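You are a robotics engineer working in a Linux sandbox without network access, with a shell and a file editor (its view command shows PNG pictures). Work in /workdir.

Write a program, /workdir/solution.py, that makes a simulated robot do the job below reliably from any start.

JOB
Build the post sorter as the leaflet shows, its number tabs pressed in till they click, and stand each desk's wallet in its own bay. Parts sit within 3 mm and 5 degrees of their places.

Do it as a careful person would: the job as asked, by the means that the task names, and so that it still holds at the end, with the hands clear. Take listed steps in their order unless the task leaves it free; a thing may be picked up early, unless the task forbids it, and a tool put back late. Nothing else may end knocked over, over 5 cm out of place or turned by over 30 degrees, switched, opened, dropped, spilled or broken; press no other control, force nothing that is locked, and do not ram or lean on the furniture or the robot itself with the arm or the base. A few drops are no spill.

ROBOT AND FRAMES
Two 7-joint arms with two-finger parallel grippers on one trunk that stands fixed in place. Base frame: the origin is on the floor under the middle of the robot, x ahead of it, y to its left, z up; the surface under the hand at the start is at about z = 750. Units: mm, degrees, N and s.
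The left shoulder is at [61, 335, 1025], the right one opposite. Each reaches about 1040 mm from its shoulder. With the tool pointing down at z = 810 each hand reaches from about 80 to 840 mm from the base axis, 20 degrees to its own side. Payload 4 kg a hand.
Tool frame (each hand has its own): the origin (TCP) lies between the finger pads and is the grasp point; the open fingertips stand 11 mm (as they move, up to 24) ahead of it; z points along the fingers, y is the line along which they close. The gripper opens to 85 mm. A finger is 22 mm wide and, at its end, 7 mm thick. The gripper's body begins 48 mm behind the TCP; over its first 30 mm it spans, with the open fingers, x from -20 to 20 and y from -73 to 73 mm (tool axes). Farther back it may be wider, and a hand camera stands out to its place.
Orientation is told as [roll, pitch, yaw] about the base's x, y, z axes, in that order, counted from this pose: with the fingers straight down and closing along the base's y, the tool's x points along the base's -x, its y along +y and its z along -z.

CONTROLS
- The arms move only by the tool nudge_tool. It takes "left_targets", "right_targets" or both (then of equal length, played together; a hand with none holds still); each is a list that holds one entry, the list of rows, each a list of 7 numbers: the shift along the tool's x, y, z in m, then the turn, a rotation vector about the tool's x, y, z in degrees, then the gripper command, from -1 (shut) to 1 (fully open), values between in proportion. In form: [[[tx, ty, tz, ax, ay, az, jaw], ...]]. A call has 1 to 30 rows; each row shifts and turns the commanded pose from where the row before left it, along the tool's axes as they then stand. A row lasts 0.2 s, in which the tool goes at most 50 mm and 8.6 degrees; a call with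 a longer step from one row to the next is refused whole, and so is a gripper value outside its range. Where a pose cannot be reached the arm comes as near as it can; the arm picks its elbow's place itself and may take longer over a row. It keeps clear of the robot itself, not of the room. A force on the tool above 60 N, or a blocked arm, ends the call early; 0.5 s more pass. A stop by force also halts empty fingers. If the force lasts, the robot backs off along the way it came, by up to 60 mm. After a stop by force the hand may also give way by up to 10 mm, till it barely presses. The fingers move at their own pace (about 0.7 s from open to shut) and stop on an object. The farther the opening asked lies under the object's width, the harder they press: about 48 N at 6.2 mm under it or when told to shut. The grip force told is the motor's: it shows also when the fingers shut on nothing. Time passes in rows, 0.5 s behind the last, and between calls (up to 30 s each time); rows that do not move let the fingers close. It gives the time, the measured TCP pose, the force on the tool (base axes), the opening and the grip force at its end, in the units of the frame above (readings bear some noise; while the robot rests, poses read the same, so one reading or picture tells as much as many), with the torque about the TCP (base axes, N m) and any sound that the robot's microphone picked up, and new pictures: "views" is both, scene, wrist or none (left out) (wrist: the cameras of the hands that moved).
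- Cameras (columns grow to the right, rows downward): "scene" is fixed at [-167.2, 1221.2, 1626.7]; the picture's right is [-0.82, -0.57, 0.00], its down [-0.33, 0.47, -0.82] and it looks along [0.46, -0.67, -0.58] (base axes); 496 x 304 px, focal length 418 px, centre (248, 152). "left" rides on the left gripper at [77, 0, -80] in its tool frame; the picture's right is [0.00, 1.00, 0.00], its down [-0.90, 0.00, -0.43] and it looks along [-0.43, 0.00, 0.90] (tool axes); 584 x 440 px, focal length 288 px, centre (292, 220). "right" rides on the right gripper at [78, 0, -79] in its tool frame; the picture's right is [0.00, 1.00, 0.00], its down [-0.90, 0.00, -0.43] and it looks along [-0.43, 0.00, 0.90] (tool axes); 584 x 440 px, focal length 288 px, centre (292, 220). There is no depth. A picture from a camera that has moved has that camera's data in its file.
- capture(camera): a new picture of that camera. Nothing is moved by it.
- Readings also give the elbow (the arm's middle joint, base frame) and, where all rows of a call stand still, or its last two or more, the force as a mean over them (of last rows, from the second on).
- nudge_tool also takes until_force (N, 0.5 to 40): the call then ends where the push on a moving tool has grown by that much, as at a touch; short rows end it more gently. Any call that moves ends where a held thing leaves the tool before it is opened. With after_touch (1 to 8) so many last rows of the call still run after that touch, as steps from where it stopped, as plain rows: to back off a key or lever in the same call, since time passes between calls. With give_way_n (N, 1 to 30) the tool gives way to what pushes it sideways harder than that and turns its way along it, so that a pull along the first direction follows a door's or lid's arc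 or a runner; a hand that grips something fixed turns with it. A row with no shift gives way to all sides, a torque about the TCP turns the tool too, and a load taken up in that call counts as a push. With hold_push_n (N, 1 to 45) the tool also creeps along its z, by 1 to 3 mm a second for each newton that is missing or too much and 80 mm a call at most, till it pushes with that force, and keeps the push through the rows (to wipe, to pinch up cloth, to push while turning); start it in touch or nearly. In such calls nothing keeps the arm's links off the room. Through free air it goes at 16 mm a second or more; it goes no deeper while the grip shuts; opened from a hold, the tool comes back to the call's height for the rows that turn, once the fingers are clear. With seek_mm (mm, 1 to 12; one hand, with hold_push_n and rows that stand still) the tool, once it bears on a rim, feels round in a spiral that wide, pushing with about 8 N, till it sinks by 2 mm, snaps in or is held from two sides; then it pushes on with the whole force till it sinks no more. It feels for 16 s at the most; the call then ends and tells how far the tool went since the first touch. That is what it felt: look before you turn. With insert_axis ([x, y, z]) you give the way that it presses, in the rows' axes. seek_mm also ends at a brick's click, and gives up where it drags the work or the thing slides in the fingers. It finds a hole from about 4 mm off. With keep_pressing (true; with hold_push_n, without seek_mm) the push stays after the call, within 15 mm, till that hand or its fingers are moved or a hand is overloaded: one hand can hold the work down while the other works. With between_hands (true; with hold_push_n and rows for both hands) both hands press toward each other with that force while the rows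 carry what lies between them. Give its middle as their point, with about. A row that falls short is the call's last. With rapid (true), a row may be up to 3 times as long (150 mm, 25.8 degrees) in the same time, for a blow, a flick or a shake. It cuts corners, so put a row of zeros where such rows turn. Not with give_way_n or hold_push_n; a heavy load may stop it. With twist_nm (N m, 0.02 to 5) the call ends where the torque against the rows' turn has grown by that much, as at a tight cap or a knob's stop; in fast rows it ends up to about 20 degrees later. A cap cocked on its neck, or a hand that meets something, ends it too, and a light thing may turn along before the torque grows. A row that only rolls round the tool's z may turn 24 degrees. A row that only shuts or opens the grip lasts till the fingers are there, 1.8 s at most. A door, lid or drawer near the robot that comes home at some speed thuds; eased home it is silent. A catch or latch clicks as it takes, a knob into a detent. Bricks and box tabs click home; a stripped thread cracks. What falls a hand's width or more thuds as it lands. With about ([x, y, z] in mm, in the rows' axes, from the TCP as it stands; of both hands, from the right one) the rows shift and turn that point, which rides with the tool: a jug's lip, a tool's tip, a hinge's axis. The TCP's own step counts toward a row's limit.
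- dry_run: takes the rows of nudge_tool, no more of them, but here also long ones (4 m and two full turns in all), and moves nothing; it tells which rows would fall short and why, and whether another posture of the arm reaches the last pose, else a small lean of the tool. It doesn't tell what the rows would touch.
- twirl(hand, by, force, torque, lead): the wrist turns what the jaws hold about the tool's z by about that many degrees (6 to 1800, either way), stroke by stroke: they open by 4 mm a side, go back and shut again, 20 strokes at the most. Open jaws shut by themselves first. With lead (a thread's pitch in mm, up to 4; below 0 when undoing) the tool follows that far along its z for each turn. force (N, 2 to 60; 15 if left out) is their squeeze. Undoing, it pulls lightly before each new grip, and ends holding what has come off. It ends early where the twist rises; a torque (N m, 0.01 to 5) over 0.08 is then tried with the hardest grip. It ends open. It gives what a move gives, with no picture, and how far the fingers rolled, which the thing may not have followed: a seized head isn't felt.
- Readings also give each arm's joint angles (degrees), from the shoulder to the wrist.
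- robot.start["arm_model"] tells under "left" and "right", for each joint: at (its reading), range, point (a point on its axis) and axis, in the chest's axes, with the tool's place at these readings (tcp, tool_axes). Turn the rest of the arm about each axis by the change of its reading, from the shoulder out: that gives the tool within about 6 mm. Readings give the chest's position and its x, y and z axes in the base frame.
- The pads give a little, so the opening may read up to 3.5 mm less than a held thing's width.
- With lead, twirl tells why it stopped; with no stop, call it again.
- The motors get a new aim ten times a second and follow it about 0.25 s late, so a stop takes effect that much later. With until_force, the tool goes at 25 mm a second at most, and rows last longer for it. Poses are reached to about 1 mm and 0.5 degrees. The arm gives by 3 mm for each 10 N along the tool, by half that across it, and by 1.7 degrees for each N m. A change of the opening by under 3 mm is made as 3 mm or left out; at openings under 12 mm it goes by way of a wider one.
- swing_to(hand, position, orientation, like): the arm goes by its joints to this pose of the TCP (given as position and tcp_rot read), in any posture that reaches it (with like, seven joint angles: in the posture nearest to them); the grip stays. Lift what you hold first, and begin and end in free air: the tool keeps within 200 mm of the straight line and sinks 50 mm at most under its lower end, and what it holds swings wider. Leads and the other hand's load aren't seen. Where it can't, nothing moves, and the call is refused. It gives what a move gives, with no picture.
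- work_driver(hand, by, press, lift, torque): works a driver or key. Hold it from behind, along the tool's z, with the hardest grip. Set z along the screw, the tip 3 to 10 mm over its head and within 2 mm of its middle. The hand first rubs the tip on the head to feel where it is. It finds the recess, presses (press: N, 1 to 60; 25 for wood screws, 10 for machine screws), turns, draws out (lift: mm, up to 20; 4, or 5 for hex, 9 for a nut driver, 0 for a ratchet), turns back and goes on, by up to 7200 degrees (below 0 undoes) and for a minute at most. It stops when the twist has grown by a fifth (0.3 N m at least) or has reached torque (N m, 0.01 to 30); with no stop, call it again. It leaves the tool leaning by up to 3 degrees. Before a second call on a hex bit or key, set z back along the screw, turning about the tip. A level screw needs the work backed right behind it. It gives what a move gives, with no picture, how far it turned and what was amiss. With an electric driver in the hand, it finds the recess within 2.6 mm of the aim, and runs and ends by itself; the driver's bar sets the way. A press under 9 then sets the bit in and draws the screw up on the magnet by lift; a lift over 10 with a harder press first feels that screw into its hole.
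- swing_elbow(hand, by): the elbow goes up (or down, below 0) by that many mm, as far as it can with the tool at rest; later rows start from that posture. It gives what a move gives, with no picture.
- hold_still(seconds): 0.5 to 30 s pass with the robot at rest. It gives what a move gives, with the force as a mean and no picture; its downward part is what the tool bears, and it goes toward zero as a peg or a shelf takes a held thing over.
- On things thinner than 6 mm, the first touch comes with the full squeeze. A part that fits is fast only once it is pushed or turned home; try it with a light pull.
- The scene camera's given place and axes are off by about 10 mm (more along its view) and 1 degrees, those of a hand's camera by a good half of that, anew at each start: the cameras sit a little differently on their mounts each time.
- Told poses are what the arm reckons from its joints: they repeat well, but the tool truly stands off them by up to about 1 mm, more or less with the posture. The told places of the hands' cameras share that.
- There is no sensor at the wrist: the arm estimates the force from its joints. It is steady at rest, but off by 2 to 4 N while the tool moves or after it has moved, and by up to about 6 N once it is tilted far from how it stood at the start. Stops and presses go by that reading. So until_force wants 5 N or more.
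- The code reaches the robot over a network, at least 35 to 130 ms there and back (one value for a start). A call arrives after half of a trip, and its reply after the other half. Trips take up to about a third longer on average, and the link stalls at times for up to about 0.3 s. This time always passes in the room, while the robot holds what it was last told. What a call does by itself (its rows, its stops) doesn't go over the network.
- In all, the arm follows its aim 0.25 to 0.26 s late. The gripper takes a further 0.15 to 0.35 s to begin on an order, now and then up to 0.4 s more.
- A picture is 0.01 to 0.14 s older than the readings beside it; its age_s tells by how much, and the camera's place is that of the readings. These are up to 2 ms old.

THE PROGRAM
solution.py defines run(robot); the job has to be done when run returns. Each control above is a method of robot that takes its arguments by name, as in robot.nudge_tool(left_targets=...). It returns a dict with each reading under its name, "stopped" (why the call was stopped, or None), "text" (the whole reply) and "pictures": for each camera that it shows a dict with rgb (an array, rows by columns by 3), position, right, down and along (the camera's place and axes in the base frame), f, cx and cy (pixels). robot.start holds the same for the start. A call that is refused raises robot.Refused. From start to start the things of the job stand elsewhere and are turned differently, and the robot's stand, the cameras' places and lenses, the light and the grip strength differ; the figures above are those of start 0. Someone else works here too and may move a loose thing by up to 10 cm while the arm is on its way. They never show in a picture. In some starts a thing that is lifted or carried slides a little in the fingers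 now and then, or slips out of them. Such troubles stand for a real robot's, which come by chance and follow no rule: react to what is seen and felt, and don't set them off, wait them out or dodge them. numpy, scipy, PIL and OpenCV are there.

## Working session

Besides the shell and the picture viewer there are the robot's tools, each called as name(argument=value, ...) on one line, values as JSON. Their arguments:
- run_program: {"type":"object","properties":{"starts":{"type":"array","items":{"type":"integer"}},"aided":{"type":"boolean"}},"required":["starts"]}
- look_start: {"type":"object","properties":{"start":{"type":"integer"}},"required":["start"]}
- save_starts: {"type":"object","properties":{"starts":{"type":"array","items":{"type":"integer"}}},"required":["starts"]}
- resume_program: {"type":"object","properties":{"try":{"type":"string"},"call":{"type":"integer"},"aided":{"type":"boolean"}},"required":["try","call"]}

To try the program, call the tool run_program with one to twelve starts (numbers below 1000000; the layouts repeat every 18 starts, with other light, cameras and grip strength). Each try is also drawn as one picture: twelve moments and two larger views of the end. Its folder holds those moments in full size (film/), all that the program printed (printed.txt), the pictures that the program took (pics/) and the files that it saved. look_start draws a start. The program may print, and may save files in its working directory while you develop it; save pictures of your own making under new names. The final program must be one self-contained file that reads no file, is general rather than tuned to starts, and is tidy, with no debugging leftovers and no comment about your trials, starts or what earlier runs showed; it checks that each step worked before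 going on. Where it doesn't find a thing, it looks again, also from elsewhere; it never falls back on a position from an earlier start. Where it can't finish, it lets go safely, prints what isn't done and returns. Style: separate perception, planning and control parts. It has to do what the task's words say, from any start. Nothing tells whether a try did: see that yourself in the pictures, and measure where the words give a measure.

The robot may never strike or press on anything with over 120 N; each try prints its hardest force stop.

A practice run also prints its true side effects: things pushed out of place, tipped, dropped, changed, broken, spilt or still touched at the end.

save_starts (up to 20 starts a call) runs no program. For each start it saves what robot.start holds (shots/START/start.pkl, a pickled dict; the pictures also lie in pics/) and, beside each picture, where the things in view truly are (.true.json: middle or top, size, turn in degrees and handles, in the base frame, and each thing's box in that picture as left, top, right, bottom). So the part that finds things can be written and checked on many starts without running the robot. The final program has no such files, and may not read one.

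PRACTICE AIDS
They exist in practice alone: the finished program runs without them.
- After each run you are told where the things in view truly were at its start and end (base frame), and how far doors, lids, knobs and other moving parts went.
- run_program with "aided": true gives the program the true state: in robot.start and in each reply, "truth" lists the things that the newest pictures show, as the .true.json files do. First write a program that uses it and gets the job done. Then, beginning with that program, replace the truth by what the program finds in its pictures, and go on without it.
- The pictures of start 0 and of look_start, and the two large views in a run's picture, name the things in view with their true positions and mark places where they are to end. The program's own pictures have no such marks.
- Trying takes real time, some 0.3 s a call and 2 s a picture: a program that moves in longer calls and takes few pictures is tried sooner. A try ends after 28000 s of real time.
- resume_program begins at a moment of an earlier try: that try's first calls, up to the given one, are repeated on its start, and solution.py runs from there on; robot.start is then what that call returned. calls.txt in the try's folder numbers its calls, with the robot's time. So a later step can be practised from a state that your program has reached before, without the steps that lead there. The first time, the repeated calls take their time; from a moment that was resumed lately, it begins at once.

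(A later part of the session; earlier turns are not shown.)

```bash
cd /workdir && cat src/45_scout.py src/50_job.py
```

```text
# ======================================================================================
# Looking: where to take the cameras, and what the pictures say about the things
# ======================================================================================

SWEEP = [(415, 640), (585, 640), (575, 320), (635, 10), (425, -110), (415, 230)]
SECOND_SWEEP = [(350, 800), (640, 760), (680, 480), (700, 160), (620, -160), (300, -100), (300, 440)]
LOOKS = [(400, 180), (340, 120), (450, 240)]  # the camera's heights and yaws for looking again
TAB_SWEEP = list(itertools.product((300, 480, 660), (-190, 10, 210, 410)))


def position(thing):
    return thing.pose[:3, 3]


def desk_of(thing):
    return thing.name.split()[0]


def filled(rack, shape, seats):
    return Shape.joined([(rack, np.eye(4)), *((shape, seat) for seat in seats)])


class Scout:
    """Takes the hands' cameras over the desk and keeps the world up to date."""

    def __init__(self, world, left, right):
        self.world, self.left, self.right = world, left, right
        self.views = []
        self.missed = {}  # the poses at which things were last looked for in vain

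    def survey(self):
        """Finds all the things of the job."""
        for step in (self.find_base, self.find_plates, self.find_wallets, self.find_stand, self.find_rail,
                     lambda: self.calibrate(self.right, [])):
            try:
                step()
            except Trouble as trouble:
                print(f"Looking again, as {trouble}.")
                self.views = []
                self.sweep(SWEEP, 460, 150)
                step()
        self.find_tabs()

    def find_base(self):
        pose, _ = self.find("base", BASE, TABLE, 180, free=LEVEL)
        self.world.add("base", BASE, pose)
        self.calibrate(self.left, self.views)

    def find_stand(self):
        stand = self.world.add("stand", STAND, self.find("stand", STAND, TABLE, 90)[0])
        corner, _ = self.find("desk", DESK, TABLE, 20, lambda pose: pose[1, 3] < position(stand)[1])
        self.world.add("desk", DESK, corner)

    def find_rail(self):
        self.world.add("rail", RAIL, self.find("rail", RAIL, TABLE + 26, 90, self.is_on_desk)[0])

    def find_tabs(self):
        """Goes by what most views agree on. A tab that is not found is searched for again in its turn."""
        tabs = [self.world.add(f"{desk} tab", TAB, self.world["stand"].pose) for desk in DESKS]
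        for tab in tabs:
            matches = [spot_tab(view, desk_of(tab), self.world) for view in self.views]
            matches = [(pose, score) for pose, score in matches if score > 0.7]
            groups = [[match for match in matches if distance(match[0], pose) < 10] for pose, _ in matches]
            group = max(groups, key=len, default=[(tab.pose, 0)])
            tab.pose, tab.is_lost = max(group, key=lambda match: match[1])[0], len(group) < 2
        for tab in tabs:
            with contextlib.suppress(Trouble):
                if tab.is_lost:
                    self.refind_tab(tab)

    def is_on_desk(self, pose):
        return (apply(inverse(self.world["desk"].pose), pose[:3, 3])[:2] > 0).all()

    def sweep(self, spots, height, yaw):
        for x, y in spots:
            target = np.array([x, y, TABLE])
            eyes = [eye - (25, 0, 0) for eye in eyes_above(self.left.kinematics.shoulder, target, [height])]
            with contextlib.suppress(Trouble):  # a spot that is out of reach is left out
                self.views.append(self.left.look_from(eyes, target, yaw=yaw))

    def calibrate(self, arm, views):
        """Learns from the bare base how the arm's camera sits and how it shows grey."""
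        base = self.world["base"]
        views = [view for view in views if view.shows(apply(base.pose, BASE.points)).mean() > 0.4]
        for x, y, height, yaw in ((0, -50, 300, 100), (40, 0, 240, 180), (0, 50, 300, 260), (0, 0, 270, 320)):
            views.append(arm.look_at(position(base) + (x, y, DECK), [height, 360], [base], yaw))
        views = calibrate(views, base)
        if len(views) < 3:
            raise Trouble(f"the {arm.side} camera does not show the base clearly")
        deck = apply(base.pose, [(PITCH * (k - 2.5), y, DECK) for k in range(6) for y in (-30, 0, 30)])
        arm.grey[:] = np.median([view.colour_at(deck) for view in views], axis=0)

    def find(self, name, shape, z, turning, allowed=lambda pose: True, free=FLAT):
        """Searches the pictures for a shape and looks closely at its likely places: its pose and the view."""
        blockers = self.world.boxes(self.world.things.get(name))
        middles = [box.pose[:3, 3] for box in shape.boxes]

        def possible(pose):
            return allowed(pose) and all(box.gap_to(apply(pose, middles)).min() > 0 for box in blockers)

        best, best_share = None, 0.5
        for spots, height, yaw in (([] if self.views else SWEEP, 500, 180), (SECOND_SWEEP, 440, 215)):
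            self.sweep(spots, height, yaw)
            for guess in discover(self.views, shape, z, turning, blockers, possible, free)[:3]:
                view = self.left.look_at(guess[:3, 3], [370, 430])
                self.views.append(view)
                pose, share = max((locate([view], shape, guess @ turn(z=flip), 45, 8, blockers, free)
                                   for flip in range(0, 2 * turning, 180)), key=lambda match: match[1])
                if share > best_share:
                    best, best_share = (pose, view), share
                if share > 0.65:
                    return best
        if best is None:
            raise Trouble(f"the {name} was not found")
        return best

    def find_plates(self):
        pose, view = self.find("rack of walls", filled(PLATE_RACK, DIVIDER, PLATE_SEATS), TABLE, 180)
        rack = self.world.add("rack of walls", PLATE_RACK, pose)
        seats = sorted(PLATE_SEATS, key=lambda seat: top_paint(view, pose @ seat)["navy"])
        for name, seat in zip(END_WALLS | DIVIDERS, seats):
            self.world.add(name, END_WALL if name in END_WALLS else DIVIDER, pose @ seat, rack)

    def find_wallets(self):
        pose, view = self.find("rack of wallets", filled(WALLET_RACK, WALLET, WALLET_SEATS), TABLE, 90)
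        rack = self.world.add("rack of wallets", WALLET_RACK, pose)
        paints = [top_paint(view, pose @ seat) for seat in WALLET_SEATS]
        _, order = linear_sum_assignment([[paint[desk] for paint in paints] for desk in DESKS])
        for desk, k in zip(DESKS, order):
            self.world.add(f"{desk} wallet", WALLET, pose @ WALLET_SEATS[k], rack)

    def confirm(self, view, thing):
        """Measures a part in a view where it is expected; tells whether it is there."""
        if thing.shape is TAB:
            return self.confirm_tab(view, thing)
        blockers, foot = self.world.boxes(thing), shift(z=thing.pose[2, 3] - TABLE - 10)
        upright = place(*apply(thing.pose @ inverse(foot), (0, 0, 0)), yaw_of(thing.pose))
        if thing.shape in (RAIL, TOPPLED_RAIL):  # from close above its ends are too faint to go by
            poses = [fit([view], thing.shape, upright @ foot, blockers, (1, 5), upright)]
        else:  # a wall or a wallet may lean
            poses = [fit([view], thing.shape, upright @ foot, blockers)]
            poses += [fit([view], thing.shape, upright @ turn(y=lean) @ foot, blockers, (1, 5), upright)
                      for lean in np.arange(-7, 7.1, 0.7) if abs(lean) > 1]
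        if thing.shape is WALLET:  # or rest with one end on the base's lip or stop, or on its slot's rim
            floor, rim = (DECK, 12) if thing.carrier.shape is BASE else (4, 26)
            level = at_height(upright @ foot, TABLE + floor + 114)
            guesses = [level @ shift(x, y) for x in (0, -2, 2) for y in (0, -3, 3)] + perched(level, rim)
            poses[:1] = [fit([view], WALLET, guess, blockers) for guess in guesses]
        shares = np.array([support([view], thing.shape, pose, blockers) for pose in poses])
        leaning = np.array([pose[2, 2] < 0.9999 for pose in poses])
        best = np.argmax(shares - 0.05 * leaning)
        if shares[0] > 0.68 and not leaning[best]:  # of upright poses the expected one is the likeliest
            best = 0
        if shares[best] > 0.68:
            thing.pose = poses[best]
        return shares[best] > 0.68

    def check_unmoved(self, view, thing):
        """The last look before the fingers go down.

        Their touch has to tell instead where a tab is hidden, or where the thing was missed here
        before and then found in the same place from elsewhere.
        """
        in_view = view.shows(apply(thing.pose, thing.shape.points), self.world.boxes(thing)).mean()
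        if (thing.shape is TAB and in_view < 0.3) or self.confirm(view, thing):
            return
        before, self.missed[thing] = self.missed.get(thing), thing.pose
        if before is None or distance(before, thing.pose) > 3:
            raise Trouble(f"the {thing.name} is not where it was")
        thing.is_lost = False

    def confirm_sorter(self, view):
        """The same for the base with the walls and the rail on it, which hide most of its edges."""
        base = self.world["base"]
        group = [base, *(rider for rider in self.world.riders(base) if rider.shape not in (TAB, WALLET))]
        shape, blockers = self.world.shape_of(group), [box.grown(1) for box in self.world.boxes(*group)]
        pose = fit([view], shape, base.pose, blockers)
        if support([view], shape, pose, blockers, least=0.03) < 0.55:
            return False
        self.world.move(base, pose)
        return True

    def refind(self, thing):
        """Measures anew a thing that may have been moved, with all that stands in it."""
        group = [thing, *(rider for rider in self.world.riders(thing) if rider is not self.left.load)]
        shape = self.world.shape_of(group)
        for height, yaw in LOOKS:
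            view = self.left.look_at(position(thing), [height, 370], group, yaw)
            pose, share = locate([view], shape, thing.pose, 130, 30, self.world.boxes(*group))
            if share > 0.65:
                self.world.move(thing, pose)
                return
        raise Trouble(f"the {thing.name} is no longer found")

    def refind_rail(self):
        """Looks for the rail on the desk round where it was; it may have toppled."""
        rail = self.world["rail"]
        blockers = self.world.boxes(rail)
        for height, yaw in LOOKS:
            view = self.left.look_at(position(rail), [height, 370], [rail], yaw)
            matches = [(shape, *locate([view], shape, at_height(rail.pose, TABLE + z), 160, 180, blockers))
                       for shape, z in ((RAIL, 26), (TOPPLED_RAIL, 6))]
            shape, pose, share = max(matches, key=lambda match: match[2])
            if share > 0.65:
                rail.shape, rail.pose = shape, pose
                return
        raise Trouble("the rail is no longer found")

    def measure_rail(self):
        """The rail's ends show well only from its sides."""
        rail = self.world["rail"]
        blockers, yaw = self.world.boxes(rail), 180 + wrap(yaw_of(rail.pose) - 90, 180)
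        views = []
        for side in (1, -1):
            eyes = [apply(rail.pose, (0, side * out, 230)) for out in (115, 80, -140, -60)]
            views.append(self.left.look_from(eyes, position(rail), [rail], yaw))
        guesses = [locate([view], RAIL, rail.pose, 30, 4, blockers)[0] for view in views]
        poses = [fit(views, RAIL, guess @ shift(along), blockers)
                 for guess in guesses for along in (-6, 0, 6)]
        rail.pose = max(poses, key=lambda pose: support(views, RAIL, pose, blockers))
        if support(views, RAIL, rail.pose, blockers) < 0.42:
            raise Trouble("the rail is not where it was")

    def note_tab(self, view, desk):
        """Looks for a desk's tab anywhere in a view; tells whether it shows clearly."""
        pose, score = spot_tab(view, desk, self.world)
        if score > 0.75:
            self.world.add(f"{desk} tab", TAB, pose)
        return score > 0.75

    def confirm_tab(self, view, tab):
        """Measures a tab in a close view; tells whether it lies as it was thought to."""
        desk, expected = desk_of(tab), tab.pose
        pose, score = rematch_tab([view], desk, expected, self.world)
        if score < 0.82 or distance(pose, expected) > 8:
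            other, other_score = spot_tab(view, desk, self.world)
            if other_score > max(score + 0.05, 0.7) and distance(other, expected) < 150:
                pose, score = other, other_score
        tab.is_lost = score < (0.45 if distance(pose, expected) < 3 else 0.62)  # glare may pale a face
        tab.pose = expected if score < 0.62 else pose
        return not tab.is_lost and distance(pose, expected) < 8 and angle_between(pose, expected) < 15

    def arm_for(self, point):
        return self.right if point[1] < -100 else self.left

    def refind_tab(self, tab):
        """Looks for a tab round where it was, then farther and farther off; notes its neighbours too."""
        desk, last_seen = desk_of(tab), position(tab)[:2]
        low = [thing for thing in self.world.things.values() if thing.shape in (TAB, STAND, BASE)]
        for spot in [last_seen, *sorted(TAB_SWEEP, key=lambda spot: np.linalg.norm(spot - last_seen))]:
            with contextlib.suppress(Trouble):
                view = self.arm_for(spot).look_at(np.r_[spot, TABLE + 15], [270, 340], low)
                pose, score = spot_tab(view, desk, self.world)
                if 0.4 < score < 0.88:
                    pose, score = study_tab(self.look_round(pose[:3, 3], low), desk, pose[:3, 3], self.world)
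                if score > 0.65:
                    for other in low:
                        if other.shape is TAB and other is not tab and not other.carrier:
                            self.note_tab(view, desk_of(other))
                    self.world.add(tab.name, TAB, pose)
                    return
        tab.is_lost = True
        raise Trouble(f"the {tab.name} was not found")

    def look_round(self, point, subject):
        """Close views of a point from three sides."""
        views = []
        for side in (60, 180, 300):
            eyes = [point + apply(turn(z=side + step), eye)
                    for eye in ((95, 0, 180), (110, 0, 240), (60, 0, 280)) for step in (0, 30, -30, 60)]
            with contextlib.suppress(Trouble):
                views.append(self.arm_for(point).look_from(eyes, point, subject))
        return views
# ======================================================================================
# The job
# ======================================================================================

TABS = [f"{desk} tab" for desk in DESKS]
WALLETS = [f"{desk} wallet" for desk in DESKS]
TRIES = 3  # at one thing before the next has its turn
ROUNDS = 3  # how often the things left over from a step are gone through
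SEARCH = [(0, 0), (0, 0), (1.5, 1), (-1.5, -1), (-1.5, 1.5), (1.5, -1.5)]  # round a place


@dataclass
class Seating:
    """How a kind of part goes into its place."""
    depth: float  # from its first touch to its place
    rim: float  # stopped higher above its place than this, it is surely not in
    ledge: tuple  # a shift from its place by which it comes to rest at that first touch
    force: float
    proud: float = 2.5  # how high above its place it may stay
    leeway: float = 3.0  # how far beside it
    beyond: float = 4.0  # how far the hand may get past it, if the part is still to stand when let go


PLATE_SEATING = Seating(14.1, 11, (7, 0), 18)
RAIL_SEATING = Seating(16, 6, (8, -14), 15)
TAB_SEATING = Seating(10, 7, (0, -6), 15, proud=5.5)  # it stays on its catch until it is pressed
WALLET_SEATING = Seating(95.2, 22, (PITCH / 2, 0), 7, proud=22, leeway=16, beyond=20)


class Job:
    def __init__(self, robot):
        self.world = World()
        self.left, self.right = (Hand(robot, side, self.world) for side in ("left", "right"))
        self.left.partner, self.right.partner = self.right, self.left
        self.scout = Scout(self.world, self.left, self.right)
        self.to_do = [*END_WALLS, *DIVIDERS, "rail", *TABS, *WALLETS]

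    def do(self):
        """Takes the leaflet's steps in turn."""
        self.scout.survey()
        frame = (self.fit_plate, END_WALLS), (self.fit_plate, DIVIDERS), (self.fit_rail, ["rail"])
        for step, names in frame:
            self.work_through(step, names)
            if self.to_do[0] in names:
                raise Trouble(f"the next step needs the {self.to_do[0]} in its place")
        self.work_through(self.fit_tab, TABS)
        # A tab that the wallets in their rack shut in gets another turn; its own bay stays free for the hand.
        labelled = [wallet for wallet, tab in zip(WALLETS, TABS) if tab not in self.to_do]
        self.work_through(self.file_wallet, labelled)
        self.work_through(self.fit_tab, TABS)
        self.work_through(self.file_wallet, WALLETS)

    def finish(self):
        """Leaves the hands empty and clear, and tells what is not done."""
        self.empty_hands()
        for arm in (self.left, self.right):
            with contextlib.suppress(Trouble):
                arm.park()
        print(f"Not in place: {', '.join(self.to_do)}." if self.to_do else "The sorter is built and filled.")

    def work_through(self, step, names):
        """Does the step for each of the things and strikes them off; what fails gets further turns."""
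        failures = dict.fromkeys(names, 0)
        for name in [name for _ in range(ROUNDS) for name in names for _ in range(TRIES)]:
            if name in self.to_do:
                try:
                    step(self.world[name], failures[name])
                    self.to_do.remove(name)
                except Trouble as trouble:
                    print(f"{name}: {trouble}")
                    failures[name] += 1
                    self.empty_hands()

    def empty_hands(self):
        """Sets down what a hand still holds: where it was taken, or else right below."""
        for arm in (self.left, self.right):
            with contextlib.suppress(Trouble):
                if arm.load:
                    arm.put_back()
            with contextlib.suppress(Trouble):
                if arm.load:
                    arm.set_down(at_height(arm.load.pose, arm.origin[2, 3]))

    def pick(self, arm, thing, carry):
        if carry is None:
            raise Trouble(f"there is no way to carry the {thing.name}")
        self.scout.check_unmoved(arm.approach(thing, carry.grip), thing)
        arm.take(thing, carry.grip)

    def mount(self, thing, carry, seating):
        """Takes a part to the base, feels it into its place and lets go."""
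        arm, base = self.left, self.world["base"]
        self.pick(arm, thing, carry)
        seat, arm.sounds = inverse(base.pose) @ carry.goal, ""
        for attempt, offset in enumerate(SEARCH):
            self.hover(seat, seating)
            goal = base.pose @ shift(*offset) @ seat
            above = arm.lower(goal, seating.force)
            if "snap" not in arm.sounds and above > (seating.proud if attempt else seating.rim):
                above = arm.seek(goal, seating.force)
            if "snap" in arm.sounds or -seating.beyond < above <= seating.proud:
                arm.release(carry.grip.opening)
                thing.pose, thing.carrier = base.pose @ seat, base
                return
            if attempt % 2 or abs(above - seating.depth) > 1.5:
                self.gauge(seat, seating)
        raise Trouble(f"the {thing.name} does not go in")

    def hover(self, seat, seating):
        """Holds the load over its place on the base, and measures the base from there."""
        arm, base = self.left, self.world["base"]
        for _ in range(3):
            tool = shift(z=seating.depth + 18) @ base.pose @ seat @ arm.hold
            if np.linalg.norm((tool - arm.aim)[:2, 3]) < 25:
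                arm.move(at_height(arm.aim, tool[2, 3]), mm=20)
            else:
                arm.go(tool)
            if self.scout.confirm_sorter(arm.look()):
                return
            self.scout.refind(base)
        raise Trouble("the base does not show clearly")

    def gauge(self, seat, seating):
        """Feels how far the load has slid down in the fingers, by resting it beside its place."""
        arm, base = self.left, self.world["base"]
        self.hover(seat, seating)
        slid = arm.lower(base.pose @ shift(*seating.ledge, seating.depth) @ seat, 12)
        if -4 < slid < 17:
            arm.hold = inverse(seat) @ shift(z=slid) @ seat @ arm.hold

    def is_in_place(self, thing, seat, leeway):
        """Looks whether a part sits in its place: from where the hand is, and if need be from higher up."""
        arm, base = self.left, self.world["base"]
        for yaw in (None, 150, 210):
            view = arm.look() if yaw is None else arm.look_at(position(thing), [260, 340], [thing], yaw)
            thing.pose = base.pose @ seat
            if (self.scout.confirm_sorter(view) and self.scout.confirm(view, thing)
                    and distance(thing.pose, base.pose @ seat) < leeway):
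                return thing.pose[2, 3] < (base.pose @ seat)[2, 3] + 3
        return False

    def fit_part(self, thing, grips, seats, seating):
        """Puts a part into one of its seats on the base, which differ only in their turn."""
        base = self.world["base"]
        if thing.carrier is base and self.is_in_place(thing, seats[0], seating.leeway):
            return
        self.mount(thing, self.left.choose(thing, grips, [base.pose @ seat for seat in seats]), seating)
        if not self.is_in_place(thing, seats[0], seating.leeway):
            raise Trouble(f"the {thing.name} is not seen in its place")

    def fit_plate(self, plate, failures):
        if failures:
            self.scout.refind(plate.carrier)
        self.fit_part(plate, plate_grips(plate), [(END_WALLS | DIVIDERS)[plate.name]], PLATE_SEATING)

    def fit_rail(self, rail, failures):
        if failures and rail.carrier:
            self.scout.refind(rail.carrier)
        elif failures:
            self.scout.refind_rail()
        if rail.shape is TOPPLED_RAIL:
            self.right_rail(rail)
        if not rail.carrier:
            self.scout.measure_rail()
        self.fit_part(rail, rail_grips(), both_ways(RAIL_PLACE), RAIL_SEATING)

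    def right_rail(self, rail):
        """Stands the toppled rail up again; the right hand turns it while the left changes its grip."""
        arm = self.left
        self.pick(arm, rail, arm.choose(rail, toppled_rail_grips(), [rail.pose]))
        arm.swing_over(arm.kinematics.joints_for(RAIL_HANDOVERS[0][0] @ arm.hold))
        for giver, (pose, grip) in zip((self.left, self.right), RAIL_HANDOVERS):
            giver.hand_over(pose, grip)
        rail.shape, arm.hold = RAIL, turn(x=90) @ arm.hold
        places = both_ways(rail.first_pose)
        rooms = [plan_route(arm.posture, pose @ arm.hold, arm.solid, arm.obstacles).room for pose in places]
        arm.origin = places[np.argmax(rooms)]
        arm.put_back()

    def file_wallet(self, wallet, failures):
        if failures:
            self.scout.refind(wallet.carrier)
        self.fit_part(wallet, wallet_grips(), both_ways(BAYS[desk_of(wallet)]), WALLET_SEATING)

    def fit_tab(self, tab, failures):
        if failures or tab.is_lost:
            self.scout.refind_tab(tab)
        for _ in range(8):
            socket = self.world["base"].pose @ SOCKETS[desk_of(tab)]
            if distance(tab.pose, socket) < 4:
                return self.press_home(tab)
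            if carry := is_upright(tab.pose) and self.left.choose(tab, face_grips(), both_ways(socket)):
                self.mount(tab, carry, TAB_SEATING)
                return self.press_home(tab)
            self.set_on_stand(tab, anyhow=failures >= TRIES or not is_lying(tab.pose))
        raise Trouble(f"the {tab.name} cannot be stood up")

    def press_home(self, tab):
        """Presses a tab in its socket till it clicks."""
        arm, base = self.left, self.world["base"]
        socket = base.pose @ SOCKETS[desk_of(tab)]
        tool = min((socket @ grip_pose((0, 0, 10.5), (0, way), 0, 0) for way in (-1, 1)),
                   key=lambda tool: angle_between(tool, arm.aim))
        if np.linalg.norm((tool - arm.aim)[:2, 3]) > 6:
            arm.go(shift(z=35) @ tool)
        for force in (25, 45, 45):
            if "snap" in arm.sounds:
                break
            above = arm.press(tool, force)
        else:
            if "snap" not in arm.sounds and above > 1.3:
                raise Trouble(f"the {tab.name} does not click")
        arm.move(shift(z=35) @ tool)
        tab.pose, tab.carrier = socket, base
        if not self.is_in_place(tab, SOCKETS[desk_of(tab)], TAB_SEATING.leeway):
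            raise Trouble(f"the {tab.name} is not seen in its place")

    def set_on_stand(self, tab, anyhow):
        """Stands a tab on the stand; one that lies too awkwardly is laid there, handily or anyhow."""
        kinds = [UPRIGHT], both_ways(LYING), [turn(*step_of(tab.pose)[3:])]
        upright, lying, as_it_is = (places_on_stand(self.world, tab, rests) for rests in kinds)
        start, obstacles = self.left.kinematics.parked(), Obstacles(self.world.boxes(tab))
        wishes = [[upright], [lying, leads_to(upright, start, obstacles, 4)]]
        if anyhow:
            wishes += [[lying], [as_it_is, leads_to(upright + lying, start, obstacles, 25)], [as_it_is]]
        for wish, arm in itertools.product(wishes, (self.left, self.right)):
            if carry := arm.choose(tab, tab_grips(tab.pose), *wish):
                self.pick(arm, tab, carry)
                arm.bring(carry.goal)
                if arm.lower(carry.goal, 6) < -4.5:  # nothing bears the tab
                    arm.put_back()
                    return self.scout.refind(self.world["stand"])
                arm.release(carry.grip.opening)
                tab.pose = carry.goal
                if wish[0] is as_it_is:
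                    self.scout.refind_tab(tab)
                return
        self.draw_out(tab)

    def draw_out(self, tab):
        """Slides a tab out of a corner that is too tight for the open fingers."""
        for arm in (self.right, self.left):
            if drag := plan_drag(arm.kinematics.parked(), tab, self.world):
                arm.park()
                arm.set_fingers(0)
                arm.go(shift(z=HOVER) @ drag[0])
                self.scout.check_unmoved(arm.look(), tab)
                arm.drag(tab, *drag)
                return self.scout.refind_tab(tab)
        raise Trouble(f"there is no way to take the {tab.name}")


def run(robot):
    job = Job(robot)
    try:
        job.do()
    except Exception as trouble:  # whatever it is, the hands must still let go and draw back
        print(f"Stopped: {trouble}")
    job.finish()
```

```bash
cd /workdir; cat src/00_head.py src/10_shapes.py
```

```text
"""Builds the post sorter as its leaflet shows and stands the wallets in their bays.

The things are found by matching their shapes to pictures from the hands' cameras. The left hand does
most of the work; the right one fetches tabs that lie far to its side and helps to right a toppled rail.
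Parts of this file: geometry, the things' shapes, perception, planning, control, looking, the job.
Units are mm, degrees and N. A pose is a 4 x 4 matrix.
"""
import contextlib
import functools
import itertools
from dataclasses import dataclass

import cv2
import numpy as np
from scipy import ndimage
from scipy.optimize import least_squares, linear_sum_assignment
from scipy.spatial.transform import Rotation


class Trouble(Exception):
    """A step did not work out."""


# ======================================================================================
# Geometry
# ======================================================================================

def shift(x=0.0, y=0.0, z=0.0):
    pose = np.eye(4)
    pose[:3, 3] = x, y, z
    return pose


def turn(x=0.0, y=0.0, z=0.0):
    """The turn by a rotation vector."""
    pose = np.eye(4)
    pose[:3, :3] = cv2.Rodrigues(np.radians([x, y, z]))[0]
    return pose


def place(x, y, z, yaw):
    return shift(x, y, z) @ turn(z=yaw)


def nudge(step):
    """The pose for six numbers: a shift and a rotation vector."""
    return shift(*step[:3]) @ turn(*step[3:6])


def step_of(pose):
    """The six numbers of a pose: the inverse of nudge."""
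    return np.r_[pose[:3, 3], Rotation.from_matrix(pose[:3, :3]).as_rotvec(degrees=True)]


def inverse(pose):
    back = np.eye(4)
    back[:3, :3] = pose[:3, :3].T
    back[:3, 3] = -pose[:3, :3].T @ pose[:3, 3]
    return back


def apply(pose, points):
    return np.asarray(points, float) @ pose[:3, :3].T + pose[:3, 3]


def wrap(angle, period=360.0):
    return (angle + period / 2) % period - period / 2


def yaw_of(pose):
    """The twist of a pose about the vertical."""
    return np.degrees(np.arctan2(pose[1, 0] - pose[0, 1], pose[0, 0] + pose[1, 1]))


def distance(a, b):
    return float(np.linalg.norm(a[:3, 3] - b[:3, 3]))


def angle_between(a, b):
    return float(np.linalg.norm(step_of(inverse(a) @ b)[3:]))


def at_height(pose, z):
    return shift(z=z - pose[2, 3]) @ pose


DOWN = np.diag([-1.0, 1.0, -1.0, 1.0])  # the tool with its fingers straight down
CORNERS = np.array(list(itertools.product((-1, 1), repeat=3)))


@dataclass
class Box:
    pose: np.ndarray
    half: np.ndarray

    @staticmethod
    def spanning(x, y, z):
        low, high = np.sort([x, y, z], axis=1).T.astype(float)
        return Box(shift(*(low + high) / 2), (high - low) / 2)

    def moved(self, pose):
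        return Box(pose @ self.pose, self.half)

    def grown(self, by):
        return Box(self.pose, self.half + by)

    def gap_to(self, points):
        """Signed distance of points from the box."""
        out = np.abs(apply(inverse(self.pose), points)) - self.half
        return np.linalg.norm(np.maximum(out, 0), axis=-1) + np.minimum(out.max(-1), 0)

    def hides(self, eye, points):
        """Which points lie behind the box as seen from eye."""
        back = inverse(self.pose)
        start = apply(back, eye)
        ray = apply(back, points) - start
        ray[np.abs(ray) < 1e-9] = 1e-9
        a, b = (-self.half - start) / ray, (self.half - start) / ray
        enter, leave = np.minimum(a, b).max(-1), np.maximum(a, b).min(-1)
        return (enter < leave) & (enter < 1) & (leave > 0)


def moved(boxes, pose):
    return [box.moved(pose) for box in boxes]
# ======================================================================================
# The things' shapes, and their places on the base as the leaflet shows them
# ======================================================================================

TABLE = 750.0
DESKS = ("red", "orange", "yellow", "green", "blue", "purple")  # 007 to 012, left to right
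PITCH = 42.0  # from bay to bay
DECK = 19.5  # the base's upper face above the table


class Shape:
    """A solid made of boxes, and samples of the edges that show in a picture.

    An outline is (corners, sign): with sign 1 the picture is darker to the left of the way
    along the corners, as seen from above; with 0 that is not known.
    """

    def __init__(self, boxes, outlines, spacing=4.0):
        self.boxes, self.outlines = boxes, outlines
        points, tangents, signs = [], [], []
        for corners, sign in outlines:
            for a, b in itertools.pairwise(np.array(corners, float)):
                length = np.linalg.norm(b - a)
                end = min(1.5 / length, 0.35)
                for share in np.linspace(end, 1 - end, max(3, round(length / spacing))):
                    points.append(a + share * (b - a))
                    tangents.append((b - a) / length)
                    signs.append(sign)
        self.points, self.tangents, self.signs = map(np.array, (points, tangents, signs))
        ways = np.abs(self.tangents.reshape(-1, 3)).argmax(1)
        self.weights = np.bincount(ways)[ways] ** -0.7  # the few edges across a long thing count more

    @staticmethod
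    def joined(parts):
        """One shape from pairs of a shape and its pose, without the outlines of holes that are filled."""
        boxes, outlines = [], []
        for shape, pose in parts[::-1]:
            for corners, sign in shape.outlines:
                corners = apply(pose, corners)
                if all(box.gap_to(corners).max() > 1.5 for box in boxes):
                    outlines.append((corners, sign))
            boxes += moved(shape.boxes, pose)
        return Shape(boxes, outlines)


def rectangle(x, y, z, sign=0):
    corners = [(x[0], y[0]), (x[1], y[0]), (x[1], y[1]), (x[0], y[1]), (x[0], y[0])]
    return [(*corner, z) for corner in corners], sign


def around(middle, size):
    return middle - size / 2, middle + size / 2


def box_outlines(x, y, z):
    posts = [([(a, b, z[0]), (a, b, z[1])], 0) for a in x for b in y]
    return [rectangle(x, y, z[0]), rectangle(x, y, z[1]), *posts]


def block(x, y, z, spacing=4.0):
    return Shape([Box.spanning(x, y, z)], box_outlines(x, y, z), spacing)


def base_shape():
    """Origin on the table under its middle, x to the right, y to the back."""
    x, y, lip, stops = around(0, 280), around(0, 246), around(-80, 5.3), around(93.6, 4.3)
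    boxes = [Box.spanning(x, y, (0, DECK)), Box.spanning(x, lip, (0, 31.6))]
    outlines = [rectangle(x, y, DECK), rectangle(x, lip, 31.6)]
    for k in range(-3, 4):
        outlines.append(rectangle(around(k * PITCH, 6.4 if abs(k) == 3 else 4.3), (-51, 69), DECK, 1))
    for k in np.arange(6) - 2.5:
        outlines.append(rectangle(around(k * PITCH, 24.4), around(-108, 10.5), DECK, 1))
        outlines.append(rectangle(around(k * PITCH, 27), stops, 31.6))
        boxes.append(Box.spanning(around(k * PITCH, 27), stops, (0, 31.6)))
    return Shape(boxes, outlines)


def plate_shape(thickness):
    """Origin on the top edge, halfway along the plate; y to the high end."""
    x = around(0, thickness)
    runs = [((-96.5, -45.6), (-41, 0), (76.5, 0)), ((77, -8), (90, -8)), ((90.4, 0), (96.3, 0))]
    outlines = [([(side, y, z) for y, z in run], 0) for side in x for run in runs]
    outlines += [([(x[0], y, z), (x[1], y, z)], 0) for y, z in (*runs[0], *runs[2])]
    slope = Box.spanning(x, (-71.8, 0), (-36, 0)).moved(shift(0, -41, 0) @ turn(x=39.4))
    boxes = [Box.spanning(x, (-41, 76.3), (-94, 0)), Box.spanning(x, (76.3, 96.5), (-94, -8)),
             Box.spanning(x, (-96.5, -41), (-94, -45.6)), Box.spanning(x, (90.4, 96.5), (-8, 0)),
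             Box.spanning(x, (-71.5, 47.5), (-109, -94)), slope]
    return Shape(boxes, outlines)


def rail_shape():
    """Origin in the middle of the top face, which is brighter than the shadows beside it."""
    x, y, z = around(0, 276), around(0, 12), (-26, 0)
    sides = [([(138 * way, -6 * way, 0), (-138 * way, -6 * way, 0)], 1) for way in (-1, 1)]
    ends = [([(end, -6, 0), (end, 6, 0), (end, 6, -26), (end, -6, -26), (end, -6, 0)], 0) for end in x]
    return Shape([Box.spanning(x, y, z)], sides + ends)


def toppled_rail_shape():
    """The rail on its side, with the same origin; its notches, which show dark, are toward -y."""
    x, y = around(0, 276), (-26, 0)
    notches = [around(k * PITCH, 6.8 if abs(k) == 3 else 4.8) for k in range(-3, 4)]
    outlines = [([(b, -24, 6), (b, -18, 6), (a, -18, 6), (a, -24, 6)], 1) for a, b in notches]
    return Shape([Box.spanning(x, y, (-6, 6))], [rectangle(x, y, 6), *outlines])


def stand_shape():
    """The wooden stand for the tabs; origin on the table under its middle."""
    x, y = around(0, 200), around(0, 84)
    holes = [rectangle(around(a, 25.6), around(b, 11.6), STAND_TOP, 1) for a, b in STAND_HOLES]
    return Shape([Box.spanning(x, y, (0, STAND_TOP))], [rectangle(x, y, STAND_TOP), *holes])


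def desk_shape():
    """The desk's front right corner: x to the back along the gap to the next desk."""
    edges = [([(0, -150, 0), (0, -4, 0), (140, -4, 0)], 1), ([(140, 4, 0), (0, 4, 0), (0, 200, 0)], 1)]
    return Shape([PARTITION, LEAFLET], edges)


def tab_shape():
    """Origin in the middle of the head, x along its width, y through its faces, z up."""
    parts = (around(0, 34), around(0, 14), around(0, 21)), (around(0, 23.6), around(0, 9.6), (-20.5, -10.5))
    head, tongue = (box_outlines(*part) for part in parts)
    return Shape([Box.spanning(*part) for part in parts], head + tongue[:1] + tongue[2:], spacing=2.0)


PARTITION = Box.spanning((148, 800), (-6, 6), (0, 200))
LEAFLET = Box.spanning((0, 300), (560, 1130), (-300, 0)).moved(shift(435) @ turn(y=-62))  # roughly
STAND_TOP = 13.0
STAND_HOLES = [(x, y) for x in (-66, 0, 66) for y in (-24, 24)]
BASE, STAND, DESK, TAB = base_shape(), stand_shape(), desk_shape(), tab_shape()
DIVIDER, END_WALL = plate_shape(4), plate_shape(6)
RAIL, TOPPLED_RAIL = rail_shape(), toppled_rail_shape()
WALLET = block(around(0, 14), around(0, 161.5), (-114, 0))  # origin in the middle of the top face
PLATE_RACK = block(around(0, 230), around(-6, 180), (0, 17.7))
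WALLET_RACK = block(around(0, 236), around(0, 184), (0, 30))
PLATE_SEATS = [shift(33 * k, 0, 113) for k in range(-3, 4)]  # in their rack
WALLET_SEATS = [shift(38 * k, 0, 118) for k in np.arange(6) - 2.5]

END_WALLS = {f"{side} end wall": shift(PITCH * k, 20.6, 114.7) for side, k in (("left", -3), ("right", 3))}
DIVIDERS = {f"divider {k + 3}": shift(PITCH * k, 20.6, 114.7) for k in range(-2, 3)}
RAIL_PLACE = shift(0, 103.9, 124.7)
SOCKETS = {desk: shift(PITCH * (k - 2.5), -108, DECK + 10.5) for k, desk in enumerate(DESKS)}
BAYS = {desk: shift(PITCH * (k - 2.5), 7, DECK + 114) for k, desk in enumerate(DESKS)}


def perched(wallet_pose, rim):
    """Poses of a wallet that has slid lengthwise from a level one, with an end up on a rim that high."""
    tip = np.degrees(np.arcsin(rim / 161.5))
    return [wallet_pose @ shift(0, end * slid, rim / 2 - 114) @ turn(x=end * tip) @ shift(z=114)
            for end in (-1, 1) for slid in range(0, 16, 3)]


def tab_corners(pose):
    return np.concatenate([apply(pose @ box.pose, box.half * CORNERS) for box in TAB.boxes])


def resting(tab_pose, floor):
    return shift(z=floor - tab_corners(tab_pose)[:, 2].min()) @ tab_pose


def is_upright(tab_pose):
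    return tab_pose[2, 2] > 0.95


def is_lying(tab_pose):
    return abs(tab_pose[2, 1]) > 0.995


def fingertip(width):
    """How far the fingertips stand ahead of the tool's origin at an opening."""
    return float(np.interp(width, (0, 20, 45, 65, 85), (24.3, 24, 22, 18, 11)))


def fingers(width):
    """The fingers and their links as boxes in the tool's frame, for an opening."""
    half, tip = width / 2, fingertip(width)
    knuckle = np.interp(width, (0, 45, 85), (63, 69, 75))
    boxes = []
    for side in (-1, 1):
        for x, y, z in ((11, (half, half + 6.5), (tip - 7, tip)),
                        (11, (half, half + 13), (tip - 38, tip - 7)),
                        (13.5, (half, min(half + 34, knuckle)), (tip - 58, tip - 38)),
                        (13.5, (half, min(half + 50, knuckle)), (tip - 72, tip - 58)),
                        (13.5, (half, knuckle), (-90, tip - 72)),
                        (20, (half / 2, half + 24), (-90, tip - 50))):
            boxes.append(Box.spanning((-x, x), (side * y[0], side * y[1]), z))
    return boxes


PALM = [Box.spanning((-38, 38), (-45, 45), (-140, -85)),
        Box.spanning((-57, 98), (-20, 20), (-120, -85)),  # with the camera
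        Box.spanning((-46, 80), (-46, 46), (-170, -140)),
        Box.spanning((-46, 46), (-46, 46), (-350, -170))]  # the wrist


@dataclass(eq=False)
class Thing:
    name: str
    shape: Shape
    pose: np.ndarray
    carrier: "Thing" = None  # what it stands in
    is_lost: bool = False  # then pose tells only where to look first

    def __post_init__(self):
        self.first_pose = self.pose

    @property
    def boxes(self):
        return [] if self.is_lost else moved(self.shape.boxes, self.pose)


class World:
    """Where the things are believed to be."""

    def __init__(self):
        self.things = {}

    def __getitem__(self, name):
        return self.things[name]

    def add(self, name, shape, pose, carrier=None):
        thing = self.things.setdefault(name, Thing(name, shape, pose))
        thing.pose, thing.carrier, thing.is_lost = pose, carrier, False
        return thing

    def boxes(self, *but):
        return [box for thing in self.things.values() if thing not in but for box in thing.boxes]

    def riders(self, carrier):
        return [thing for thing in self.things.values() if thing.carrier is carrier]

    def shape_of(self, group):
        """The shape of several things together, in the frame of the first."""
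        return Shape.joined([(thing.shape, inverse(group[0].pose) @ thing.pose) for thing in group])

    def move(self, carrier, pose):
        for thing in self.riders(carrier):
            thing.pose = pose @ inverse(carrier.pose) @ thing.pose
        carrier.pose = pose
```

```bash
cd /workdir && cat src/20_perception.py
```

```text
# ======================================================================================
# Perception: pictures, and shapes matched to their edges
# ======================================================================================

FLAT = (0, 1, 5)  # the ways in which a thing on the table can move: along x and y, about z
LEVEL = (0, 1, 2, 5)  # the same and along z, as it seems to a camera that is not yet calibrated


def sample(image, pixels):
    pixels = pixels.astype(np.float32)
    return cv2.remap(image, pixels[..., 0], pixels[..., 1], cv2.INTER_LINEAR,
                     borderMode=cv2.BORDER_REPLICATE)


class View:
    """A picture from the hand's camera."""

    def __init__(self, picture, tool, width, mount, grey):
        self.rgb = cv2.GaussianBlur(picture["rgb"].astype(np.float32), (0, 0), 0.6)
        self.focal = picture["f"]
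        self.centre = np.array([picture["cx"], picture["cy"]]) - 0.5
        self.told = shift(*picture["position"])
        axes = np.stack([picture["right"], picture["down"], picture["along"]], 1)
        self.told[:3, :3] = Rotation.from_matrix(axes).as_matrix()
        self.mount, self.grey = mount, grey
        self.tool = tool
        self.fingers = [box.grown(1.5) for box in moved(fingers(width), tool)]
        slopes = np.linalg.norm(np.diff(self.rgb[:230], axis=1), axis=2) / np.sqrt(3)
        self.faint = max(1.2, 2.0 * float(np.percentile(slopes, 40)))  # weaker edges are grain

    @property
    def camera(self):
        return self.told @ self.mount

    @property
    def eye(self):
        return self.camera[:3, 3]

    def project(self, points, camera=None):
        local = apply(inverse(self.camera if camera is None else camera), points)
        return local[..., :2] / np.maximum(local[..., 2:], 1) * self.focal + self.centre

    def on_level(self, pixels, z):
        """Where the pixels' rays meet the height z."""
        flat = (np.asarray(pixels, float) - self.centre) / self.focal
        rays = np.concatenate([flat, np.ones_like(flat[..., :1])], -1) @ self.camera[:3, :3].T
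        return self.eye + rays * (z - self.eye[2]) / np.minimum(rays[..., 2:], -0.05)

    def in_frame(self, pixels, border=4):
        size = np.array(self.rgb.shape[1::-1])
        return ((pixels > border) & (pixels < size - 1 - border)).all(-1)

    def shows(self, points, boxes=()):
        """Which points are in the picture and behind neither the fingers nor the boxes."""
        seen, eye = self.in_frame(self.project(points)), self.eye
        for box in [*self.fingers, *boxes]:
            seen[seen] = ~box.hides(eye, points[seen])
        return seen

    def colour_at(self, points):
        return np.median(sample(self.rgb, self.project(points)[None])[0], axis=0)


def drawn_edges(view, points, tangents):
    """Where edge samples lie in a view, and the ways along and across them."""
    pixels = view.project(points)
    along = view.project(points + 0.1 * tangents) - pixels
    along /= np.linalg.norm(along, axis=1, keepdims=True) + 1e-9
    return pixels, along, np.stack([-along[:, 1], along[:, 0]], 1)


def find_edges(view, points, tangents, signs, reach):
    """Searches across each edge sample: the pixels found, the ways across, and which were found."""
    pixels, along, across = drawn_edges(view, points, tangents)
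    steps = np.arange(-reach - 7, reach + 7.01, 0.5)
    grid = pixels[:, None] + across[:, None] * steps[:, None]
    profile = sum(sample(view.rgb, grid + k * along[:, None]) for k in (-1.5, 0, 1.5)) / 3
    slope = profile[:, 2:] - profile[:, :-2]
    slope = (slope - np.median(slope, axis=1, keepdims=True))[:, 12:-12]  # less that of soft shadows
    steps = steps[14:-14]
    strength = np.where(signs[:, None] == 0, np.linalg.norm(slope, axis=2) / np.sqrt(3),
                        slope.mean(2) * signs[:, None])
    before, middle, after = strength[:, :-2], strength[:, 1:-1], strength[:, 2:]
    peaks = (middle >= before) & (middle > after) & (middle > view.faint)
    nearness = np.exp(-(steps / reach) ** 2)
    best = np.argmax(peaks * nearness * np.sqrt(np.abs(middle)), axis=1)
    rows = np.arange(len(points))
    before, middle, after = before[rows, best], middle[rows, best], after[rows, best]
    offset = steps[best] + 0.25 * (before - after) / np.minimum(before - 2 * middle + after, -1e-6)
    return pixels + across * offset[:, None], across, peaks[rows, best]


def visible(view, shape, pose, blockers):
    """The numbers of the shape's edge samples that ought to show in the view."""
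    own = [box.grown(-0.3) for box in moved(shape.boxes, pose)]
    return np.flatnonzero(view.shows(apply(pose, shape.points), [*own, *blockers]))


def edge_matches(view, shape, pose, chosen, reach):
    """Of the chosen edge samples those that are found in the view: numbers, pixels, ways across."""
    if not len(chosen):
        return chosen, np.zeros((0, 2)), np.zeros((0, 2))
    points, tangents = apply(pose, shape.points[chosen]), shape.tangents[chosen] @ pose[:3, :3].T
    pixels, across, found = find_edges(view, points, tangents, shape.signs[chosen], reach)
    return chosen[found], pixels[found], across[found]


def misses(view, shape, match, pose, camera=None):
    numbers, pixels, across = match
    return ((view.project(apply(pose, shape.points[numbers]), camera) - pixels) * across).sum(1)


def support(views, shape, pose, blockers=(), least=0.15):
    """The share of the shape's visible edges that the pictures bear out.

    It drops where less than the share least of all its edges can be seen.
    """
    good = total = 0
    for view in views:
        chosen = visible(view, shape, pose, blockers)
        match = edge_matches(view, shape, pose, chosen, 2)
        good += shape.weights[match[0]] @ (np.abs(misses(view, shape, match, pose)) < 1)
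        total += shape.weights[chosen].sum()
    return good / max(total, least * shape.weights.sum())


def variations(pose, free, axes=None):
    """A function from values to poses near pose.

    free tells which of the three shifts and three turns, along the axes given, the values are.
    """
    pivot = np.eye(4) if axes is None else axes.copy()
    pivot[:3, 3] = pose[:3, 3]
    rest = inverse(pivot) @ pose

    def posed(values):
        step = np.zeros(6)
        step[list(free)] = values
        return pivot @ nudge(step) @ rest

    return posed


def fit(views, shape, pose, blockers=(), free=FLAT, axes=None, reaches=(5, 3, 2)):
    """The pose near the given one at which the shape's edges lie on those in the pictures."""
    chosen = [visible(view, shape, pose, blockers) for view in views]
    for reach in reaches:
        posed = variations(pose, free, axes)
        matches = [edge_matches(view, shape, pose, numbers, reach) for view, numbers in zip(views, chosen)]

        def errors(values):
            trial = posed(values)
            return np.concatenate([0.1 * values, *(misses(view, shape, match, trial)
                                                   for view, match in zip(views, matches))])

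        pose = posed(least_squares(errors, np.zeros(len(free)), loss="cauchy",
                                   f_scale=max(0.4, reach / 4), max_nfev=8, ftol=1e-3).x)
    return pose


def calibrate(views, base):
    """Finds how the camera sits on the hand from several views of the base, and moves both to fit.

    Returns the views that bore the result out.
    """
    mount = views[0].mount
    base.pose = at_height(base.pose, TABLE)
    poses = [fit([view], BASE, locate([view], BASE, base.pose, 40, 4, free=LEVEL)[0], free=range(6))
             for view in views]
    for _ in range(4):
        used = [(view, edge_matches(view, BASE, pose, visible(view, BASE, pose, ()), 2))
                for view, pose in zip(views, poses) if support([view], BASE, pose) > 0.8]
        posed = variations(base.pose, FLAT)

        def errors(values):
            pose, trial = posed(values[6:]), mount @ nudge(values[:6])
            usual = step_of(trial) / (2, 2, 2, 0.2, 0.2, 0.2)
            return np.concatenate([usual, *(misses(view, BASE, match, pose, view.told @ trial)
                                            for view, match in used)])

        values = least_squares(errors, np.zeros(9), loss="soft_l1", f_scale=0.5, x_scale="jac").x
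        base.pose = posed(values[6:])
        mount[:] = mount @ nudge(values[:6])
        poses = [fit([view], BASE, base.pose) for view in views]
    return [view for view, pose in zip(views, poses)
            if support([view], BASE, pose) > 0.8 and distance(pose, base.pose) < 2]


def locate(views, shape, guess, reach, turning, blockers=(), free=FLAT):
    """The best pose of a level shape within reach and turning of a guess, and its support."""
    yaws = yaw_of(guess) + np.arange(-turning, turning + 0.1, 2.0)
    heights = guess[2, 3] + np.array((0, -9, 9, -18, 18, -27, 27) if 2 in free else [0])
    poses = [fit(views, shape, pose, blockers, free)
             for z in heights for pose in search(views[0], shape, z, guess[:2, 3], reach, yaws)]
    return max(((pose, support(views, shape, pose, blockers)) for pose in poses), key=lambda pair: pair[1])


def search(view, shape, z, middle, reach, yaws, count=3, cell=2.5):
    """The likeliest level poses of a shape with its origin at height z, within reach of middle."""
    usable = np.abs(shape.tangents[:, 2]) < 0.7
    for box in shape.boxes:
        usable &= box.gap_to(shape.points + (0, 0, 1)) > 0.3
    crosswise = np.abs(shape.tangents[:, 0]) > 0.7
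    groups = np.flatnonzero(usable & crosswise), np.flatnonzero(usable & ~crosswise)
    chosen = np.concatenate([group[np.linspace(0, len(group) - 1, min(80, 3 * len(group))).astype(int)]
                             for group in groups])
    points, signs = shape.points[chosen], shape.signs[chosen]
    heights = np.round((points[:, 2] - points[:, 2].max()) / 8) * 8 + points[:, 2].max()
    facing = np.degrees(np.arctan2(-shape.tangents[chosen, 0], shape.tangents[chosen, 1]))
    rim = int(np.linalg.norm(points[:, :2], axis=1).max() / cell) + 2
    inner = int(reach / cell)
    axis = np.arange(-inner - rim, inner + rim + 1) * cell
    x, y = np.meshgrid(middle[0] + axis, middle[1] + axis, indexing="ij")
    maps = {height: edge_maps(view, np.stack([x, y, np.full_like(x, z + height)], -1))
            for height in set(heights)}
    size = 2 * inner + 1
    best, best_yaw = np.zeros((size, size), np.uint16), np.zeros((size, size))
    for yaw in yaws:
        corners = np.round(apply(turn(z=yaw), points)[:, :2] / cell).astype(int) + rim
        ways = np.round((facing + yaw) / 22.5).astype(int) % 16
        total = np.zeros((size, size), np.uint16)
        for (i, j), way, height, sign in zip(corners, ways, heights, signs):
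            total += maps[height][way if sign else 16 + way % 8][i:i + size, j:j + size]
        best_yaw[total > best] = yaw
        best = np.maximum(best, total)
    poses = []
    for _ in range(count):
        i, j = np.unravel_index(best.argmax(), best.shape)
        poses.append(place(x[i + rim, 0], y[0, j + rim], z, best_yaw[i, j]))
        best[max(i - 3, 0):i + 4, max(j - 3, 0):j + 4] = 0
    return poses


def edge_maps(view, grid):
    """For a level grid of points: how clearly the picture brightens along each of 16 ways,
    and then how clearly it changes at all along each of 8."""
    pixels = view.project(grid)
    image = sample(view.rgb, pixels)
    dx, dy = (cv2.Sobel(image, cv2.CV_32F, *order) / 8 for order in ((0, 1), (1, 0)))
    dx, dy = (slope - cv2.medianBlur(slope, 5) for slope in (dx, dy))  # less that of soft shadows
    x, y, xx, xy, yy = (one @ np.full(3, 1 / 3, np.float32) for one in (dx, dy, dx * dx, dx * dy, dy * dy))
    size = np.sqrt(xx + yy) + 1e-6
    clear = np.clip(size / view.faint - 0.5, 0, 1.5) / 1.5 * view.in_frame(pixels)
    ways = np.float32([(np.cos(angle), np.sin(angle)) for angle in np.arange(16) * np.pi / 8])
    shares = [np.maximum(c * x + s * y, 0) / size for c, s in ways]
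    shares += [np.sqrt(np.abs(c * c * xx + 2 * c * s * xy + s * s * yy)) / size for c, s in ways[:8]]
    maps = [cv2.GaussianBlur(np.float32(255 * clear * share ** 6), (0, 0), 0.7) for share in shares]
    return [one.astype(np.uint16) for one in maps]


def discover(views, shape, z, turning, blockers=(), allowed=lambda pose: True, free=FLAT):
    """Searches all that the views show for a level shape: its likely poses, the likeliest first.

    turning is half of the range of yaws in which the shape looks different.
    """
    found = []
    for view in views:
        middle = view.on_level(view.centre * (1, 0.65), z)[:2]
        reach = 0.65 * (view.eye[2] - z)
        for pose in search(view, shape, z, middle, reach, np.arange(-turning, turning, 2.0), count=4):
            pose = fit([view], shape, pose, blockers, free)
            if allowed(pose):
                found.append((support([view], shape, pose, blockers, least=0.45), pose))
    poses = []
    for _, pose in sorted(found, key=lambda pair: -pair[0]):
        if all(distance(pose, other) > 25 for other in poses):
            poses.append(pose)
    return poses
```

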